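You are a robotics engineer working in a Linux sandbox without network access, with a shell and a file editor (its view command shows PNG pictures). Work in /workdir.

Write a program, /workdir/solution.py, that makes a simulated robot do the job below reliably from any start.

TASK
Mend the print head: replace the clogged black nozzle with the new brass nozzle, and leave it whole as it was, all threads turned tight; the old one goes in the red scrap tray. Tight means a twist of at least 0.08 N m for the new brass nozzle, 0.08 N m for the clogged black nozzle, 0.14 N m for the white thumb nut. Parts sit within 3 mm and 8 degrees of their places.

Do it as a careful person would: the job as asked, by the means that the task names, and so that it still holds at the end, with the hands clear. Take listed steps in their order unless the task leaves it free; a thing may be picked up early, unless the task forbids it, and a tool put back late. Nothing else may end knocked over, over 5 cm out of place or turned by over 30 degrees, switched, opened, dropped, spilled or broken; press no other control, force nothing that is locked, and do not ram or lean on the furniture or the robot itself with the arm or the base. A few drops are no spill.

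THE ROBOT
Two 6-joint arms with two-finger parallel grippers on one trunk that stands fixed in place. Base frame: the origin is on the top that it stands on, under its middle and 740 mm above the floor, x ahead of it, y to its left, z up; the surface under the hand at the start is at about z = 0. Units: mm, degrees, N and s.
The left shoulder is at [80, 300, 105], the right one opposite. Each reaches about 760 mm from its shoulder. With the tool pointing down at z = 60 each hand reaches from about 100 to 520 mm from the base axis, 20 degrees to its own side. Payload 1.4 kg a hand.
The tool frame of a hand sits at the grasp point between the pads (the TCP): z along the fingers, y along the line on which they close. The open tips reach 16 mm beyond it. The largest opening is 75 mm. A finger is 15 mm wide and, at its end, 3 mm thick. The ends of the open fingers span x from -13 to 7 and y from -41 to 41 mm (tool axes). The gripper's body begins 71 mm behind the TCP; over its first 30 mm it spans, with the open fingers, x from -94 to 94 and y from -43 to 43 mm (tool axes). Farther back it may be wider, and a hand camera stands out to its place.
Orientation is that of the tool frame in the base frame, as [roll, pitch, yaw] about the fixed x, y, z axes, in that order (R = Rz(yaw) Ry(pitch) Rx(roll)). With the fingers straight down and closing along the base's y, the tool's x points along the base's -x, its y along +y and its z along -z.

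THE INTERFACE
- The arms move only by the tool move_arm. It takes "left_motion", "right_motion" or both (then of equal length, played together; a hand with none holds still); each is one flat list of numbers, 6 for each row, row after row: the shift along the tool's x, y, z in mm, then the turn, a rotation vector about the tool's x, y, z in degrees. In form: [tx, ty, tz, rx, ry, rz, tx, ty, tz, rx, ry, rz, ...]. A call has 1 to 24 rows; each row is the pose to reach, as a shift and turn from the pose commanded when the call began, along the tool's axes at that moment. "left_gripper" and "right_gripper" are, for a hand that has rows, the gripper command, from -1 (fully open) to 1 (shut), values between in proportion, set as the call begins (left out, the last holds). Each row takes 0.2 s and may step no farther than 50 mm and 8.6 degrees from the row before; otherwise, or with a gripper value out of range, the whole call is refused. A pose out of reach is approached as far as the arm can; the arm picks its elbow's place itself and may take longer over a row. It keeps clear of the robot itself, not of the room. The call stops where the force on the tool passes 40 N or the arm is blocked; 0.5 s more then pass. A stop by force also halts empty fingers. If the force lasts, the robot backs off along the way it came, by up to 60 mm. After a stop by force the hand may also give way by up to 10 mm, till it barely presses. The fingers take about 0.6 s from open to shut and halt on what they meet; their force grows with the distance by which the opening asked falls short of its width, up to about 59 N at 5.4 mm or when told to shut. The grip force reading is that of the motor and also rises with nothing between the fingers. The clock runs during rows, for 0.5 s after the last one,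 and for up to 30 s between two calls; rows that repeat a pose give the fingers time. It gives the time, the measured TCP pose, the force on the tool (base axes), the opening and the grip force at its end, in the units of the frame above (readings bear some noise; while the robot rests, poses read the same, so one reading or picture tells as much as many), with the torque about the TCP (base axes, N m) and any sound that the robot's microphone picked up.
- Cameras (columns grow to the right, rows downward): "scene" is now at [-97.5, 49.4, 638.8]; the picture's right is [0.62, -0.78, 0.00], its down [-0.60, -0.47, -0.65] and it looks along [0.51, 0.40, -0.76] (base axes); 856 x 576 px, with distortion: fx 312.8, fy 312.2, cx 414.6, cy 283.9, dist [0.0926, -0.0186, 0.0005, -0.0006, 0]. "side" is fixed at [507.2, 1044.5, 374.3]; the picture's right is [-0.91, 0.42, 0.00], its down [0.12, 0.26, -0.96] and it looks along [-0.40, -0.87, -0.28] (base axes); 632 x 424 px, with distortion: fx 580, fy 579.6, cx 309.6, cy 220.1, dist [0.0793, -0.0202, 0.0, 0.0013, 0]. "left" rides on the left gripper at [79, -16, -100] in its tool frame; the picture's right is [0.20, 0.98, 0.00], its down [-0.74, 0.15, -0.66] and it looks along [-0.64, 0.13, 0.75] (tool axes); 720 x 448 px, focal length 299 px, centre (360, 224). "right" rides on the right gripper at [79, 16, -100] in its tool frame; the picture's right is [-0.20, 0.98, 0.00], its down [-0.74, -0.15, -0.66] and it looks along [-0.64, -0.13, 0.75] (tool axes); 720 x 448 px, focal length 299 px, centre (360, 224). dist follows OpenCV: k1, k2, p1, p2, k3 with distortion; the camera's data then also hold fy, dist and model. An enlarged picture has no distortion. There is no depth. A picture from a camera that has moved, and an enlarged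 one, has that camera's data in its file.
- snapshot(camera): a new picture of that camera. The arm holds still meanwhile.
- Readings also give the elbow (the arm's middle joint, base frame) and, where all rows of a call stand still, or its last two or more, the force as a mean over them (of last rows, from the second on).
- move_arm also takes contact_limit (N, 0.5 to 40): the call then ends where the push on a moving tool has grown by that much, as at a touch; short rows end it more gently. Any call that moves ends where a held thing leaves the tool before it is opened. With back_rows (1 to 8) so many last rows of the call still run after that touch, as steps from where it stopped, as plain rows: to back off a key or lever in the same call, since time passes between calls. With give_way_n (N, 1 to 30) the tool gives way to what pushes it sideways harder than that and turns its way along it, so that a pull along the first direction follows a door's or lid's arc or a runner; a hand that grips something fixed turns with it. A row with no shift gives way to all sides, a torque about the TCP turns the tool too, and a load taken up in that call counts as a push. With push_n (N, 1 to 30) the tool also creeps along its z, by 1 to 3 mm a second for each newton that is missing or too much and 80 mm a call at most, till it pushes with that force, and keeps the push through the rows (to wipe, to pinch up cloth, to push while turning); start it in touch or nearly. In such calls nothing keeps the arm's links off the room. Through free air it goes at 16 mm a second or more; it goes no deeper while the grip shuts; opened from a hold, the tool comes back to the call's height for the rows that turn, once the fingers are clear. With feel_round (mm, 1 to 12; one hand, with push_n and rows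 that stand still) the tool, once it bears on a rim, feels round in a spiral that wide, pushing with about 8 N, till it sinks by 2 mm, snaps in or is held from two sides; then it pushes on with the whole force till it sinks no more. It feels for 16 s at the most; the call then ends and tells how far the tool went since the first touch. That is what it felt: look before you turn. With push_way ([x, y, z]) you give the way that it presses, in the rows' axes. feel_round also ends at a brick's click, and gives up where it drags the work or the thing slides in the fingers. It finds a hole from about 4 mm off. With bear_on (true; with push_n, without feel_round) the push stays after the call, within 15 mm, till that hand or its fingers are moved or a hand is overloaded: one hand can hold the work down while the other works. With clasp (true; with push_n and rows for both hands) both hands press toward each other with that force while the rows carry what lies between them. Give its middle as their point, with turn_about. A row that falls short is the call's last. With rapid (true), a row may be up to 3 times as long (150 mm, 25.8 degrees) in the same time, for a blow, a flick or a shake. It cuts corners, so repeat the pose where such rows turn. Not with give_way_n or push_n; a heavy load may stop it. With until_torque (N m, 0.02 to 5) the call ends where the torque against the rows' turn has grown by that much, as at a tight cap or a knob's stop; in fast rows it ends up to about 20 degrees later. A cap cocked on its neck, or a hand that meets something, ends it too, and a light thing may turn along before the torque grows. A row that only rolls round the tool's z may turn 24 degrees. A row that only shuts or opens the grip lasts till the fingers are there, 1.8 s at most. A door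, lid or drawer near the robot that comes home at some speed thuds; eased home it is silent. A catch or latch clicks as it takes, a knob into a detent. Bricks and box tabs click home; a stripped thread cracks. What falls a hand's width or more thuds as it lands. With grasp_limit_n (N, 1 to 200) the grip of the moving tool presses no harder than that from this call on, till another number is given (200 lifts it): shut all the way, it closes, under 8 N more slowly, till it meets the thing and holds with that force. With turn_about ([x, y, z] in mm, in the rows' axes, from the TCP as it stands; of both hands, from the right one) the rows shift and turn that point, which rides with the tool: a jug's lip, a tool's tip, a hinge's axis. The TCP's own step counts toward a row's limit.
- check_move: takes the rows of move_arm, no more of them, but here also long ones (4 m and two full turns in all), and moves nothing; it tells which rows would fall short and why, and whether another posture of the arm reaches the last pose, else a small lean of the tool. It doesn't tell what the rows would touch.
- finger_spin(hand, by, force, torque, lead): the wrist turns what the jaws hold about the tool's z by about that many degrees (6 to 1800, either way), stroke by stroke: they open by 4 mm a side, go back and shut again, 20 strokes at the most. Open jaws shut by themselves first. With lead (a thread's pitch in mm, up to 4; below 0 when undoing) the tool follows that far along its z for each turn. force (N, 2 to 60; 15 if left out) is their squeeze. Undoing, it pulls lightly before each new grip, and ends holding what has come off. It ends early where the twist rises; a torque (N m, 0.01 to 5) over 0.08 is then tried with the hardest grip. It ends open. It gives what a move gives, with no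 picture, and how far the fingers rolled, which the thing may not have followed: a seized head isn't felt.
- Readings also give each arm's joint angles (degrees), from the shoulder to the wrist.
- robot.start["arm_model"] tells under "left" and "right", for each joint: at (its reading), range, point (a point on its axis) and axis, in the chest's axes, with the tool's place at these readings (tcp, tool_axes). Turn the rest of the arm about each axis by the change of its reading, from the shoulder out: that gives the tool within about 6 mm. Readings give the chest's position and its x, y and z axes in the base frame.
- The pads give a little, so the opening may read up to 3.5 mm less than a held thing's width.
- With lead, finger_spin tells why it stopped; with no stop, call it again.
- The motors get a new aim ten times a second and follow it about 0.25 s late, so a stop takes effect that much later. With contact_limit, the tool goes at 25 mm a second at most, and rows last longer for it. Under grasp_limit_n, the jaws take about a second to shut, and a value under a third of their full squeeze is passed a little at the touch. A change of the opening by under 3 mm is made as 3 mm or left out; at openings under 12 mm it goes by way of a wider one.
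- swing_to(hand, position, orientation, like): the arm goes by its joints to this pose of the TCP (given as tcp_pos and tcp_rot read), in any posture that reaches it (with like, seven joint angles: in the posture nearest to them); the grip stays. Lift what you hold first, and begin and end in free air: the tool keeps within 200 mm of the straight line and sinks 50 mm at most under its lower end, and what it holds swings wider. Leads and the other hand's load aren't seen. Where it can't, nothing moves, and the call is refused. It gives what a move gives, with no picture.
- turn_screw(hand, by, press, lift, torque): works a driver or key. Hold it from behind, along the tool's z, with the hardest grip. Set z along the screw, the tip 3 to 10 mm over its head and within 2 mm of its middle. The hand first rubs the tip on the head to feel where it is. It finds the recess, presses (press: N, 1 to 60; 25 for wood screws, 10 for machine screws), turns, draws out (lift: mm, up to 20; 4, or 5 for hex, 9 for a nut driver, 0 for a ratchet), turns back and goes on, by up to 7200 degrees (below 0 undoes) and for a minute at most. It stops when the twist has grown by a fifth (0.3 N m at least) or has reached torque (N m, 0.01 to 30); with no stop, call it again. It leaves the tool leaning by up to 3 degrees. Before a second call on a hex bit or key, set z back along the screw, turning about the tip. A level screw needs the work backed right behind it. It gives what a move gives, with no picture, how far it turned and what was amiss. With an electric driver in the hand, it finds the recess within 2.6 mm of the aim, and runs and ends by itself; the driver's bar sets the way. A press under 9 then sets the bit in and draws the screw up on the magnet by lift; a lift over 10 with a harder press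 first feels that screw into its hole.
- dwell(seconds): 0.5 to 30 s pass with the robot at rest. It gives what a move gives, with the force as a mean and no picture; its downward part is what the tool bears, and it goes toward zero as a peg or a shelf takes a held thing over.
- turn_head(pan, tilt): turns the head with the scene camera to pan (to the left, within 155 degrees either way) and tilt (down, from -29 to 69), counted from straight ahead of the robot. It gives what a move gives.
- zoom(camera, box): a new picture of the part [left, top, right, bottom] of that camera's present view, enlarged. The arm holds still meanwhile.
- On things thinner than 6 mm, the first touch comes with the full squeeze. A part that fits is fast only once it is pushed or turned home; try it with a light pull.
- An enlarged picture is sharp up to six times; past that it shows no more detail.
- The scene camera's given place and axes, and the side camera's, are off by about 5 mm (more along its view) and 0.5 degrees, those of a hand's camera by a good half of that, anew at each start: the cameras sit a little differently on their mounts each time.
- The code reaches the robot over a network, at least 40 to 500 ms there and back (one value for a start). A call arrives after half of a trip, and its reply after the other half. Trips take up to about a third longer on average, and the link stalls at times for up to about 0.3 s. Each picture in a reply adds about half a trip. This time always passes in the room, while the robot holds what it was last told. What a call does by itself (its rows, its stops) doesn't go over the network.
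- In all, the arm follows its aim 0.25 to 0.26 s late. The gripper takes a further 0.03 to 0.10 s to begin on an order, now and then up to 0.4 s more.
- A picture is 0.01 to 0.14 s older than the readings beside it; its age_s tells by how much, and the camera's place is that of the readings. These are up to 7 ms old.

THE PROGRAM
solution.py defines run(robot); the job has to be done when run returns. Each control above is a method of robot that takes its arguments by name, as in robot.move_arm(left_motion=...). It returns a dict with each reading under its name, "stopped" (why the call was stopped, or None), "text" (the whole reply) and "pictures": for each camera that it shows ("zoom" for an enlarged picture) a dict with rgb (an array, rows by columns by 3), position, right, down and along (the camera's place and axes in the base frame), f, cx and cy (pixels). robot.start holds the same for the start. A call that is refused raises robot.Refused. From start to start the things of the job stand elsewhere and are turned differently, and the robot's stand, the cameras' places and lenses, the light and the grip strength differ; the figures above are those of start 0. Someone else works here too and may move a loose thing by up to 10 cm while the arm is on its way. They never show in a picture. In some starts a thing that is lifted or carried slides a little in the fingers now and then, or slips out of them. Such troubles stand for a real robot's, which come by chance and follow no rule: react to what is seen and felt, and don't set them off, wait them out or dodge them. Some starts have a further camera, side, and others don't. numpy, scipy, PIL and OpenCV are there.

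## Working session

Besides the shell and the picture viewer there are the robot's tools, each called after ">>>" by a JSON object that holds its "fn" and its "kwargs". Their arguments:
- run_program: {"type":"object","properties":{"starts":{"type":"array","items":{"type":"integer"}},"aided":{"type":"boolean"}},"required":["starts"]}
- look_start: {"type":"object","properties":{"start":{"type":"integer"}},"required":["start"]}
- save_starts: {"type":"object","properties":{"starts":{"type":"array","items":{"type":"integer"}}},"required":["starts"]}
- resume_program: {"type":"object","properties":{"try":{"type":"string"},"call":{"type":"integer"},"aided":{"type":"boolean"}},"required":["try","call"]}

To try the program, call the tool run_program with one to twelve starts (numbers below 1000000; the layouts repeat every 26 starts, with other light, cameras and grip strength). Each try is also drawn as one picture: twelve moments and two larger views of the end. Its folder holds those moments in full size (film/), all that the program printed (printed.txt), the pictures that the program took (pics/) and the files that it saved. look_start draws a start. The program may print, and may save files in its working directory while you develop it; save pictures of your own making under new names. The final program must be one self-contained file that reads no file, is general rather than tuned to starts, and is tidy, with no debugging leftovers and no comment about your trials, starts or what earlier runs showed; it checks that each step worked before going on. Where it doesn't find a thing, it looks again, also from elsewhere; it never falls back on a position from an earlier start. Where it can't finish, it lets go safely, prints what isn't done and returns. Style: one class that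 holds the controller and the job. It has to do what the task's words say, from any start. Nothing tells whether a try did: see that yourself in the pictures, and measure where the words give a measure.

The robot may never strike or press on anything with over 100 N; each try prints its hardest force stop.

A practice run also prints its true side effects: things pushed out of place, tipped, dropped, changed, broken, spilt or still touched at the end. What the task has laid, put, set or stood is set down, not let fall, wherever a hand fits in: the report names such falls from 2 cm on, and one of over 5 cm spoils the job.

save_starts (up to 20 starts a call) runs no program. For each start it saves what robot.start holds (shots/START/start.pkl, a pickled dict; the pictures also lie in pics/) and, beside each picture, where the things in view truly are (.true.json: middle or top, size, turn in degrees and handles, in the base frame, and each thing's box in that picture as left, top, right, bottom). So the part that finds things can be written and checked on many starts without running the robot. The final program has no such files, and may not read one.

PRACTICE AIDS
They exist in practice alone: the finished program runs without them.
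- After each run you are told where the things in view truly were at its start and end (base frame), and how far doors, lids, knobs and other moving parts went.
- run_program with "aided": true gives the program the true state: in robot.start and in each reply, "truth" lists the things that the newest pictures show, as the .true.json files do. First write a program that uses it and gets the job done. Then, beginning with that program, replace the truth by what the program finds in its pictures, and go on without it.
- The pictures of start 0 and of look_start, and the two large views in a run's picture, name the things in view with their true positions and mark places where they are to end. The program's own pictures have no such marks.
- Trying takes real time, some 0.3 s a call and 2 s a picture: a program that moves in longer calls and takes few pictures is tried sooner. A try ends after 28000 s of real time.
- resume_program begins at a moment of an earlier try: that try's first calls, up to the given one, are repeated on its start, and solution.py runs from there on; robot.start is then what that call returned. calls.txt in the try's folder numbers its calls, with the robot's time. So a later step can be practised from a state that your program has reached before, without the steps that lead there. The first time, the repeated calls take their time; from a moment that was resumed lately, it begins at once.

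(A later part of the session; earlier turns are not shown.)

View /workdir/v/a.png

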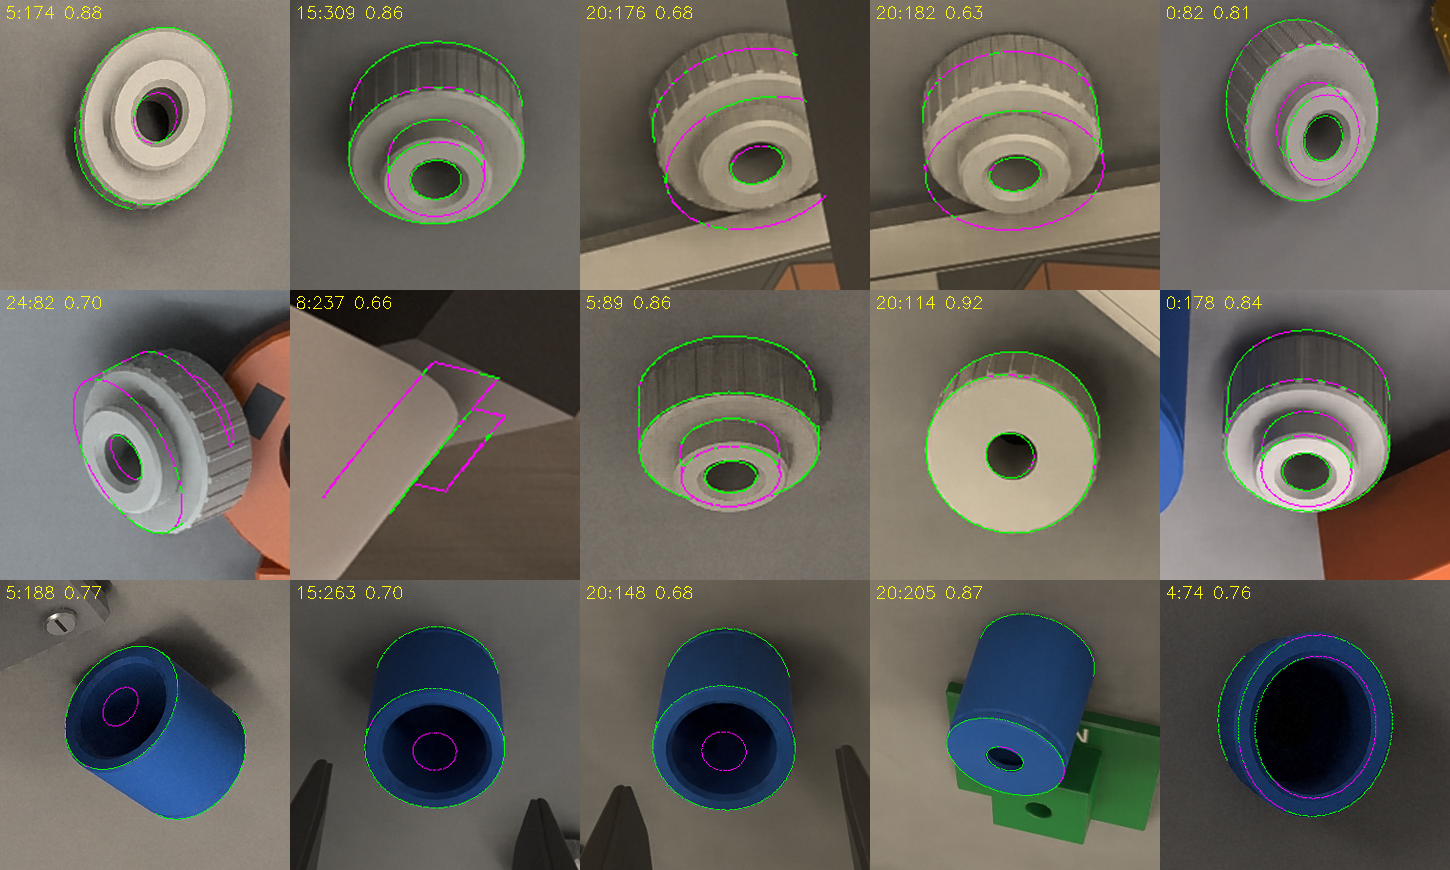

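```bash
cd /workdir && f(){ dev/lg $1 | awk -v a=$2 -v b=$3 '/^#/{n=substr($1,2)+0} n>=a&&n<=b' | sed 's/stopped in row/ST/; s/(left hand)//; s/(right hand)//; s/the force on the tool changed.*//; s/; the commanded.*//' | cut -c1-${4:-165}; echo; }; f 036_start15 884 899; f 036_start4 187 192;  f 036_start24 187 192; f 036_start20 341 350; f 036_start24 255 266 260; f 036_start0 548 557
```

```text
#884 1444s/1623 1r {'grasp_limit_n': 30.0, 'gripper': 0.36} -> p [98.6 -47.7 27 ] z [-0.1 0.1] j6 -91 F [0.9 -1 2.2] Tz -0.02 w 24.2 0.5
#885 1446s/1625 7r -> p [97.8 -44.7 59.8] z [-0.2 0.8] j6 -91 F [0.7 0.4 -2.7] Tz -0.02 w 23.9 6.1
 pic 346 see_held score 0.35 n 564 moved [-1 0 -1.3 0.6 -1.2 0 ] rel [99.5 -44 -33.8 -1.2 0 ]
 FETCHED heater sock
>> park
CHECKPOINT park_886 call 886
>> set_down
#887 1452s/1637 12r -> p [99.6 98.9 62.3] z [-0.5 1.3] j6 -34 F [-3.9 3.3 -1.1] Tz -0.06 w 23.9 5.9
 pic 347 bare n 415 top [0.07 0.03]
 pic 348 see_held score 0.35 n 563 moved [-1 -0.1 -1.4 0.6 -1.3 0 ] rel [99.9 100.3 -31.8 -0.1 0.1]
#890 1454s/1640 3r -> p [99.6 97.6 41.1] z [-0.3 0.8] j6 -34 F [0.3 0.5 2.4] Tz -0.07 w 23.9 6.0
#891 1456s/1643 9r {'contact_limit': 10} -> p [99.3 98.5 29.2] z [-0.4 1 ] j6 -34 F [-1.6 1.1 1.6] Tz -0.05 w 23.9 6.5
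#892 1457s/1644 2r {'contact_limit': 10} -> p [99 98.3 26.6] z [-0.4 1 ] j6 -34 F [2.2 -3.4 5.8] Tz -0.01 w 23.9 6.1
#893 1458s/1645 2r {'contact_limit': 10} -> p [99.9 98.7 25.3] z [-0.3 1.1] j6 -34 F [0.6 -1.3 8.6] Tz 0.0 w 23.9 5.5
#894 1459s/1646 2r {'contact_limit': 10} -> p [99.2 98.3 23.7] z [-0.4 1.1] j6 -34 F [-0.4 -1.3 8.3] Tz 0.0 w 23.9 5.9
#895 1460s/1647 2r {'contact_limit': 10} -> p [98.7 98.1 20.6] z [-0.5 1.2] j6 -34 F [0.3 -1.4 8.4] Tz -0.03 w 23.9 5.6
#896 1461s/1649 2r {'contact_limit': 10} -> p [99.1 98.3 18.7] z [-0.5 1.5] j6 -34 F [2.8 -1.5 7.6] Tz -0.02 w 23.9 6.0
#897 1462s/1650 2r {'contact_limit': 10} -> p [99.3 97.9 15.6] z [-0.7 1.3] j6 -34 F [0.7 -0.6 10.1] Tz -0.11 w 24.5 5.3
#898 1463s/1651 2r -> p [99.1 98 15.9] z [-0.7 1.3] j6 -34 F [-3.1 2.2 4.1] Tz -0.06 w 24.4 4.6
!! drop Mishap('the heater sock does not come down on the place meant for it')
 CMP heater sock none ([301.0, 188.0, 14.0], 0)
>> recover heater sock
#899 1466s/1654 10r -> p [97.9 99.5 47.6] z [-0.9 1.7] j6 -34 F [-0.7 -0.2 -0.4] Tz 0.03 w 23.9 5.5 ST 8 : the held thing left the tool

#188 309s/315 1r {'grasp_limit_n': 30.0, 'gripper': 1.0} -> p [102.7 133.4 18.2] z [11.7 7.2] j6 -3 F [4 -4.8 4.1] Tz 0.04 w 33.8 27.1
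#189 312s/318 9r -> p [105.6 134.6 58.6] z [11.9 7.3] j6 -3 F [0.6 -0.5 -2.9] Tz -0.04 w 33.8 27.0
 pic 67 see_held score 0.67 n 616 moved [0.3 0.1 0.4 0.1 1.1 0.4] rel [64.5 135.1 -39.1 3.5 -12 ]
#191 315s/324 5r -> p [39.2 80.8 72.1] z [8.2 -9.4] j6 -12 F [-0.6 0.2 0.2] Tz -0.02 w 0.0 32.1 ST 5 : the held thing left the tool
!! setup Mishap('the fan duct slipped out of the fingers')
#192 316s/324 1r {'gripper': -0.22} -> p [39.3 80.7 72 ] z [8.2 -9.4] j6 -12 F [-0.1 0.9 -0.1] Tz 0.0 w 45.8 0.1

#188 367s/365 10r {'contact_limit': 12} -> p [-119.6 -61.3 20.1] z [0.9 -13.2] j6 -14 F [0.6 0.3 3.8] Tz 0.02 w 48.4 0.0
 pic 74 see_loose score 0.72 n 818 surprise [-0.2 0.3 -0.2 -0.2 -0.1 0 ]
#190 370s/367 1r {'grasp_limit_n': 30.0, 'gripper': 1.0} -> p [-119.5 -61.9 19.2] z [0.9 -13.2] j6 -14 F [-5.7 4.1 1.1] Tz -0.03 w 33.6 30.2
#191 372s/370 9r -> p [-118.3 -63.7 46.5] z [1 -13.6] j6 -14 F [0.7 -0.6 -0.8] Tz -0.02 w 0.0 38.5 ST 7 : the held thing left the tool
!! setup Mishap('the fan duct slipped out of the fingers')
#192 374s/370 1r {'gripper': -0.22} -> p [-118.1 -63.6 46.5] z [1 -13.6] j6 -14 F [-0.2 0.5 -0.6] Tz -0.03 w 45.5 0.0

#341 700s/769 1r {'grasp_limit_n': 30.0, 'gripper': 0.36} -> p [102.3 -11.2 24.4] z [7.3 41.6] j6 40 F [0.8 -1.1 1.4] Tz 0.02 w 23.7 6.2 ST 1 : the held thing left t
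#342 702s/771 8r -> p [113 -15.8 59.6] z [7.8 41.4] j6 41 F [2.3 1.5 -3.4] Tz -0.07 w 23.7 6.0
 pic 134 see_held score 0.28 n 479 moved [0 -0.2 -1.6 -0.4 0.9 0 ] rel [114.1 -3.8 -36 82.5 69.9]
>> lay_out heater sock
>> park
CHECKPOINT park_343 call 343
>> set_down
#344 712s/787 24r -> p [60.4 107.3 73.1] z [28.7 -2 ] j6 61 F [-2.3 -1.7 0 ] Tz -0.02 w 23.7 5.7
#345 715s/789 8r -> p [-11.4 123.7 61.2] z [39.2 -9.6] j6 67 F [0.1 -1.2 2 ] Tz -0.04 w 23.7 5.5
 pic 135 bare n 68 top [0.14 0.03]
 pic 136 see_held score 0.26 n 485 moved [0 -0.1 -1.3 0.8 0.4 0 ] rel [-1.6 119.8 -35.1 1.3 -0.5]
#348 718s/794 2r -> p [-10.7 120.9 46.9] z [39.5 -10.3] j6 68 F [1 0.8 -2.6] Tz -0.03 w 23.7 5.8 the right forearm leant on something, up to 10 N ST 2 : the arm was 
#349 721s/797 11r {'contact_limit': 10} -> p [-11.2 119.2 33.3] z [39.5 -10.6] j6 68 F [0.4 -0.8 2.8] Tz 0.01 w 23.7 6.4 the right forearm leant on something, up to 
#350 722s/799 2r {'contact_limit': 10} -> p [-10.8 118.8 31.1] z [39.4 -10.6] j6 67 F [-0.5 -0.8 3.6] Tz -0.02 w 23.7 6.0 the right forearm leant on something, up to

#258 539s/613 24r -> p [-484 306.6 612.1] z [-55.3 -1.4] j6 15 F [-1.2 2 -5.8] Tz 0.06 w 74.8 0.2
#259 544s/616 24r -> p [-78.2 15.3 486.7] z [28.9 -48.3] j6 59 F [1 -0.3 -2 ] Tz -0.03 w 74.8 0.0
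#260 550s/619 24r -> p [155.9 380.5 302.1] z [35.7 8.1] j6 91 F [0.8 -0.1 2.5] Tz -0.02 w 74.8 0.0
#261 553s/621 12r -> p [147.6 419.4 255.6] z [30.3 -1.8] j6 92 F [4.1 -1.5 4.6] Tz 0.07 w 74.8 0.1 the left forearm leant on something, up to 23 N ST 7 : the force on the tool passed its limit at 43 N (the readings are from after the stop)
>> look_at 140.0 2.07
#262 564s/640 24r -> p [-44.4 192.8 568.9] z [54.6 -17.2] j6 75 F [0.4 0 -0.2] Tz -0.02 w 74.8 0.1 left hand out of reach, approached as far as the arm can: row 18 (row 18: the arm can't take that pose from this posture; short by 5.0 mm and 1.0 degrees) the le
#263 567s/643 24r -> p [-72.3 170.1 552.1] z [49.2 -29.3] j6 63 F [3.3 -6.6 2.1] Tz -0.02 w 74.8 0.1 the left forearm leant on something, up to 76 N hardest press of base, trunk or arm so far: 67 N ST 10 : the arm was blocked
>> look_at 140.0 -1.08
#264 577s/662 24r -> p [-96.2 147.4 548.7] z [43.1 -37.6] j6 59 F [0.8 0.5 -4.9] Tz 0.06 w 74.8 0.0 left hand out of reach, approached as far as the arm can: row 4 (row 4: the arm can't take that pose from this posture; short by 14.0 mm and 4.0 degrees) the le
#265 581s/665 24r -> p [-245.8 59.7 655 ] z [-3.4 -54.4] j6 -8 F [-1 0.2 -1 ] Tz 0.09 w 74.8 0.1 left hand out of reach, approached as far as the arm can: row 15 (row 15: the arm is stretched; short by 7.0 mm and 1.0 degrees) hardest press of base, trunk or ar
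>> spot thumb nut
>> spot thumb nut 15.0
>> look_at 140.0 0.49

#548 952s/1073 1r {'grasp_limit_n': 30.0, 'gripper': 1.0} -> p [-142.9 38.4 16.4] z [9.7 21.4] j6 -64 F [2 0.8 0.9] Tz -0.03 w 20.9 25.3
#549 955s/1075 10r -> p [-145.5 39 61 ] z [9.6 21.5] j6 -64 F [0.1 -0.6 -3.7] Tz 0.04 w 20.9 25.4
 pic 194 see_held score 0.46 n 897 moved [-0.8 -0.1 0 0 1.2 0 ] rel [-184.1 44.9 -57.1 96.7 -150.4]
>> lay_out thumb nut
>> park
CHECKPOINT park_550 call 550
>> set_down
#551 964s/1086 23r -> p [-11.6 99.6 61.3] z [-36.3 3.4] j6 -59 F [0.4 5.1 0.1] Tz 0.09 w 20.9 25.4
 pic 195 bare n 102 top [0.08 0.06]
 pic 196 see_held score 0.51 n 915 moved [0 0 0 0 0 0] rel [-62.8 101.5 -59.8 -5.1 -117.3]
#554 966s/1089 3r -> p [-12.5 97.1 38.5] z [-37 2.9] j6 -59 F [0.4 -1.3 7.9] Tz 0.09 w 20.9 25.9
#555 968s/1091 8r {'contact_limit': 10} -> p [-13 97.9 39.5] z [-37.3 3.1] j6 -59 F [-1.4 -2 2.9] Tz 0.07 w 20.9 25.6 ST 4 : 
#556 969s/1091 1r -> p [-13 97.9 39.5] z [-37.3 3.1] j6 -59 F [0.1 -6 2.9] Tz -0.01 w 20.9 25.6
!! drop Mishap('the thumb nut does not come down on the place meant for it')
 CMP thumb nut none ([242.0, 134.0, 25.0], 114)
>> recover thumb nut
#557 971s/1093 6r -> p [-11.4 99.7 61 ] z [-36.9 3.9] j6 -58 F [1.2 -0.6 -3.4] Tz -0.07 w 20.9 25.6
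>> fetch thumb nut
>> lay_out thumb nut
>> park
CHECKPOINT park_557 call 557
>> set_down
```

```bash
cd /workdir; ls; wc -l src/*.py; df -h /workdir | tail -1; nproc
```

```text
dev
pics
runs
shots
solution.py
src
src_old1
src_old2
src_old3
start0
v
   99 src/a_geometry.py
  103 src/b_solids.py
  248 src/c_vision.py
   87 src/d_arm.py
  453 src/e_core.py
  182 src/f_find.py
  512 src/g_job.py
 1684 total
/dev/vda        252G   14G   68G  17% /
2
```

```bash
cd /workdir; cat src/a_geometry.py src/b_solids.py
```

```text
from contextlib import suppress
from itertools import groupby, product
from types import SimpleNamespace as Bag

import cv2
import numpy as np
from scipy.spatial import ConvexHull
from scipy.spatial.transform import Rotation

DEG = np.pi / 180
UP = np.array([0.0, 0.0, 1.0])


# ---------------------------------------------------------------- poses (4 x 4, mm)

def unit(v):
    return v / np.maximum(np.linalg.norm(v, axis=-1, keepdims=True), 1e-12)


def turn(vector):
    return Rotation.from_rotvec(vector).as_matrix()


def pose(position=(0, 0, 0), axes=np.eye(3)):
    T = np.eye(4)
    T[:3, :3], T[:3, 3] = axes, position
    return T


def upright(position, yaw=0.0):
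    return pose(position, turn(UP * yaw))


def inverse(T):
    return pose(-T[:3, :3].T @ T[:3, 3], T[:3, :3].T)


def carry(T, points):
    return np.asarray(points, float) @ T[:3, :3].T + T[:3, 3]


def nudge(T, step):
    """T shifted by step[:3] and turned by step[3:] in its own axes."""
    return T @ pose(step[:3], turn(step[3:]))


def offset(A, B):
    """The step that nudges A to B."""
    D = inverse(A) @ B
    return np.r_[D[:3, 3], Rotation.from_matrix(D[:3, :3]).as_rotvec()]


def shifted(T, shift):
    return pose(T[:3, 3] + shift, T[:3, :3])


def heading(v):
    return np.arctan2(v[1], v[0])


def level(angle):
    return np.array([np.cos(angle), np.sin(angle), 0.0])


def angle_between(a, b):
    return np.arccos(np.clip(unit(a) @ unit(b), -1, 1))


def pointing_down(position, yaw):
    """Tool pose with the fingers straight down and the camera towards yaw."""
    return pose(position, np.c_[level(yaw), level(yaw - np.pi / 2), -UP])


def lifted(tool, height):
    """The tool pose raised as steeply as it can be without moving across its fingers."""
    return shifted(tool, height * unit(UP - tool[:3, 1] * tool[2, 1]))


def grip_pose(point, closing, down, tilt, overlap):
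    """The tool pose that closes on point, with its camera side tilted down and its tips overlap past the point."""
    lowest = max(x * np.sin(tilt) + z * np.cos(tilt) for x, z in ((6.4, 13), (-5.8, 14.3)))
    axes = np.c_[np.cross(closing, down), closing, down] @ turn([0, -tilt, 0])
    return pose(point - axes @ [0.3, 0, (lowest - overlap) / np.cos(tilt)], axes)


def flattened(T):
    """The upright pose on the table under T."""
    return upright(T[:3, 3] * [1, 1, 0], heading(T[:3, 0]))


def spread(mm, degrees):
    """Covariance of a pose from its deviations along and about its own axes."""
    return np.diag(np.r_[np.ones(3) * mm, np.ones(3) * degrees * DEG] ** 2 + 1e-10)


def within(cov, T):
    """A covariance given in the outer axes, in the axes of the pose T."""
    R = np.kron(np.eye(2), T[:3, :3])
    return R.T @ cov @ R

# ---------------------------------------------------------------- shapes of the things

GREY, BLACK, WHITE, STEEL = (120, 118, 115), (40, 39, 38), (185, 182, 178), (112, 112, 116)
ORANGE, BLUE, RED, GREEN = (200, 88, 35), (30, 75, 150), (140, 25, 25), (45, 115, 62)
BRASS, ALLOY, SOOT = (165, 120, 30), (165, 165, 165), (42, 35, 30)


def solid(points, colour, weight=1.0):
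    """A convex body; weight tells how much its edges count in a picture."""
    hull = ConvexHull(np.asarray(points, float))
    normals = hull.equations[:, :3]
    edges = [[*hull.points[np.delete(corners, k)], normals[i], normals[j]]
             for i, (corners, near) in enumerate(zip(hull.simplices, hull.neighbors))
             for k, j in enumerate(near) if j > i and normals[i] @ normals[j] < 0.99999]
    centre, planes = hull.points.mean(0), np.unique(hull.equations.round(6) + 0.0, axis=0)
    sides = np.vstack([unit(np.array([v for v in product((-1.0, 0, 1), repeat=3) if any(v)])),
                       planes[:8 if len(planes) <= 8 else 0, :3]])
    return Bag(points=hull.points, planes=planes, fence=np.c_[sides, -(hull.points @ sides.T).max(0)],
               edges=np.array(edges), tone=np.log(np.array(colour) + 10.0), weight=weight,
               centre=centre, radius=np.linalg.norm(hull.points - centre, axis=1).max())


def box(x, y, z, colour, weight=1.0, chamfer=0.0):
    cuts = chamfer * (1 - np.eye(3))
    return solid([(x[i] + c[0] * (1 - 2 * i), y[j] + c[1] * (1 - 2 * j), z[k] + c[2] * (1 - 2 * k))
                  for i in (0, 1) for j in (0, 1) for k in (0, 1) for c in cuts], colour, weight)


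def lathe(profile, colour, at=(0, 0), weight=1.0, sides=36):
    a = np.arange(sides) * 2 * np.pi / sides
    return solid(np.vstack([np.c_[at[0] + r * np.cos(a), at[1] + r * np.sin(a), np.full(sides, z)]
                            for r, z in profile]), colour, weight)


def rod(radius, z, colour, at=(0, 0), weight=1.0, sides=36):
    return lathe([(radius, z[0]), (radius, z[1])], colour, at, weight, sides)


def fingers(opening):
    """The two fingers in the tool's frame."""
    pad = [(x, y + thick, z) for thick in (0, 2)
           for x, y, z in ((4.8, -0.3, 13), (-6, -0.3, 13), (4.8, 1.5, -36), (-47.5, 1.5, -36))]
    tip = [(x, y, z) for x, z in ((5.15, 14.3), (6.4, 13), (-5.8, 14.3)) for y in (0.2, 2.55)]
    knee = [(x, y, -12.4) for x in (6.4, -28.2) for y in (0.8, 7)]
    root = [(x, y, -36) for x in (6.4, -46.8) for y in (1.4, 16.6)]
    foot = [(x, y, -70) for x in (6.4, -95) for y in (-2, 26)]
    return [solid([(x, side * (opening / 2 + y), z) for x, y, z in points], BLACK, weight)
            for side in (-1, 1)
            for points, weight in ((pad, 1), (tip + knee, 1), (knee + root, 1), (root + foot, 0))]


FINGER_EDGE = np.vstack([np.linspace(a, b, 40) for a, b in (
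    ((6.4, 0, -12.4), (6.4, 0, 13)), ((5.15, 0, 14.3), (-5.8, 0, 14.3)), ((-5.8, 0, 14.3), (-28.2, 0, -12.4)))])

# The print head's frame lies on the table under the nozzle, with x towards the stud.
STUD = np.array([42.0, 0.0, 0.0])
HEAD = [box((-54.3, 82), (-40.9, 40.9), (0, 9.8), STEEL, 0.7),
        box((-27.2, 54.8), (-22.8, 22.8), (7.4, 42.4), BLACK, chamfer=2.4),
        box((-35.3, -27.5), (-21.8, 21.8), (9.8, 30.4), STEEL),
        box((55.1, 62.7), (-21.8, 21.8), (9.8, 30.4), STEEL),
        box((31, 53), (-17, 17), (40, 82), BLACK, chamfer=1.5),
        lathe([(3.05, 82), (3.05, 105.6), (2, 107)], ALLOY, STUD, 2, 24),
        *[lathe([(2.05, 82), (2.05, 87), (1.1, 88)], ALLOY, (42, y), 1, 16) for y in (-12, 12)],
        rod(11, (42.4, 64), RED, weight=0), rod(13, (64, 65.5), ALLOY),
        lathe([(10, 65.5), (10, 79.3), (9.3, 80)], ALLOY),
        *[rod(3.2, (9.8, 11), STEEL, (x, y), 2, 16) for x in (-48, 76) for y in (-34, 34)]]

# Each part's frame lies at the middle of the place where it is gripped.
NUT = [rod(11, (-4.3, 4.5), GREY), rod(6, (-8.5, -4.3), GREY, weight=0.5), rod(3.15, (-8.55, 4.55), (60, 58, 55), sides=20)]
DUCT = [rod(19, (4, 8), ORANGE, (-42, 0)), rod(8.5, (3.95, 8.05), (30, 40, 70), (-42, 0)),
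        box((-25.1, -11.6), (-12.9, 12.9), (-4.2, 8), ORANGE),
        box((-10.9, 10.9), (-16.9, 16.9), (-8, 8), ORANGE),
        *[rod(r, (-8.05, 8.05), (70, 35, 20), (0, y), sides=16) for r, y in ((2.4, -12), (3.5, 0), (2.4, 12))],
        *[solid(carry(upright((-42, 0, 0), a * DEG),
                      [(x, y, z) for x in (11.4, 14.9) for y in (-3.25, 3.25) for z in (7, 8.05)]), BLACK)
          for a in (120.5, 180, 239.5)]]
SOCK = [rod(14, (-19, 8), BLUE), rod(4.4, (7, 8.05), (15, 20, 35), sides=20), rod(11, (-19.05, -18), (15, 20, 35))]
NEW_NOZZLE, OLD_NOZZLE = ([lathe([(8.5, -5), (9.1, -4.4), (9.1, 4.4), (8.5, 5)], colour),
                           lathe([(2.2, -16), (3, -15), (3, -5)], colour, sides=20),
                           lathe([(3.9, 5), (3.9, 13), (0.6, 17)], colour, sides=20)] for colour in (BRASS, SOOT))

TRAY = [box((-52, 52), (-37, 37), (0, 3.5), RED),
        *[box(x, (-40, 40), (0, 28), RED) for x in ((-55, -52), (52, 55))],
        *[box((-52, 52), y, (0, 28), RED) for y in ((-40, -37), (37, 40))]]
STAND = [box((-28, 28), (-22, 22), (0, 3), GREEN), box((-13, 13), (-13, 13), (3, 16.5), GREEN),
         rod(3.5, (15, 16.55), (15, 35, 20), sides=16)]
LEAFLET = [solid([(x, y, z) for x in (-210, 210) for y, z in ((-97, 0), (97, 0), (60, 265))], WHITE)]
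# The leaflet's face in squares of 20 mm, row by row from the top: 0 is black and 9 is bare paper.
LEAFLET_PRINT = np.array([list(map(int, row)) for row in """
    867687777999999999999 898897787889997899999 799997898568984689878 998788979999699996699 982178988999589997599
    831148854888448995489 997568533685336863368 888877766688767887679 567646777778866575679 677656772238877777778
    777677772318842222227 785577730006842233427 667787310013642122327 644487654223753333337 655477777766777777788""".split()])
# The room that the robot's own fixed parts take: the mast of its head and the feet of its arms.
TRUNK = [rod(53, (0, 66), GREY), rod(39, (66, 105), BLACK),
         solid([(x + dx, dy, z) for x, z in ((0, 100), (-150, 520)) for dx in (-26, 26) for dy in (-24, 24)], BLACK),
         *[box((22, 98), (y - 102, y + 102), (0, 66), BLACK) for y in (-300, 300)]]


def moved(body, T):
    edges = np.concatenate([carry(T, body.edges[:, :2]), body.edges[:, 2:] @ T[:3, :3].T], 1)
    return Bag(**{**vars(body), "points": carry(T, body.points), "centre": carry(T, body.centre),
                  "planes": body.planes @ inverse(T), "fence": body.fence @ inverse(T), "edges": edges})
```

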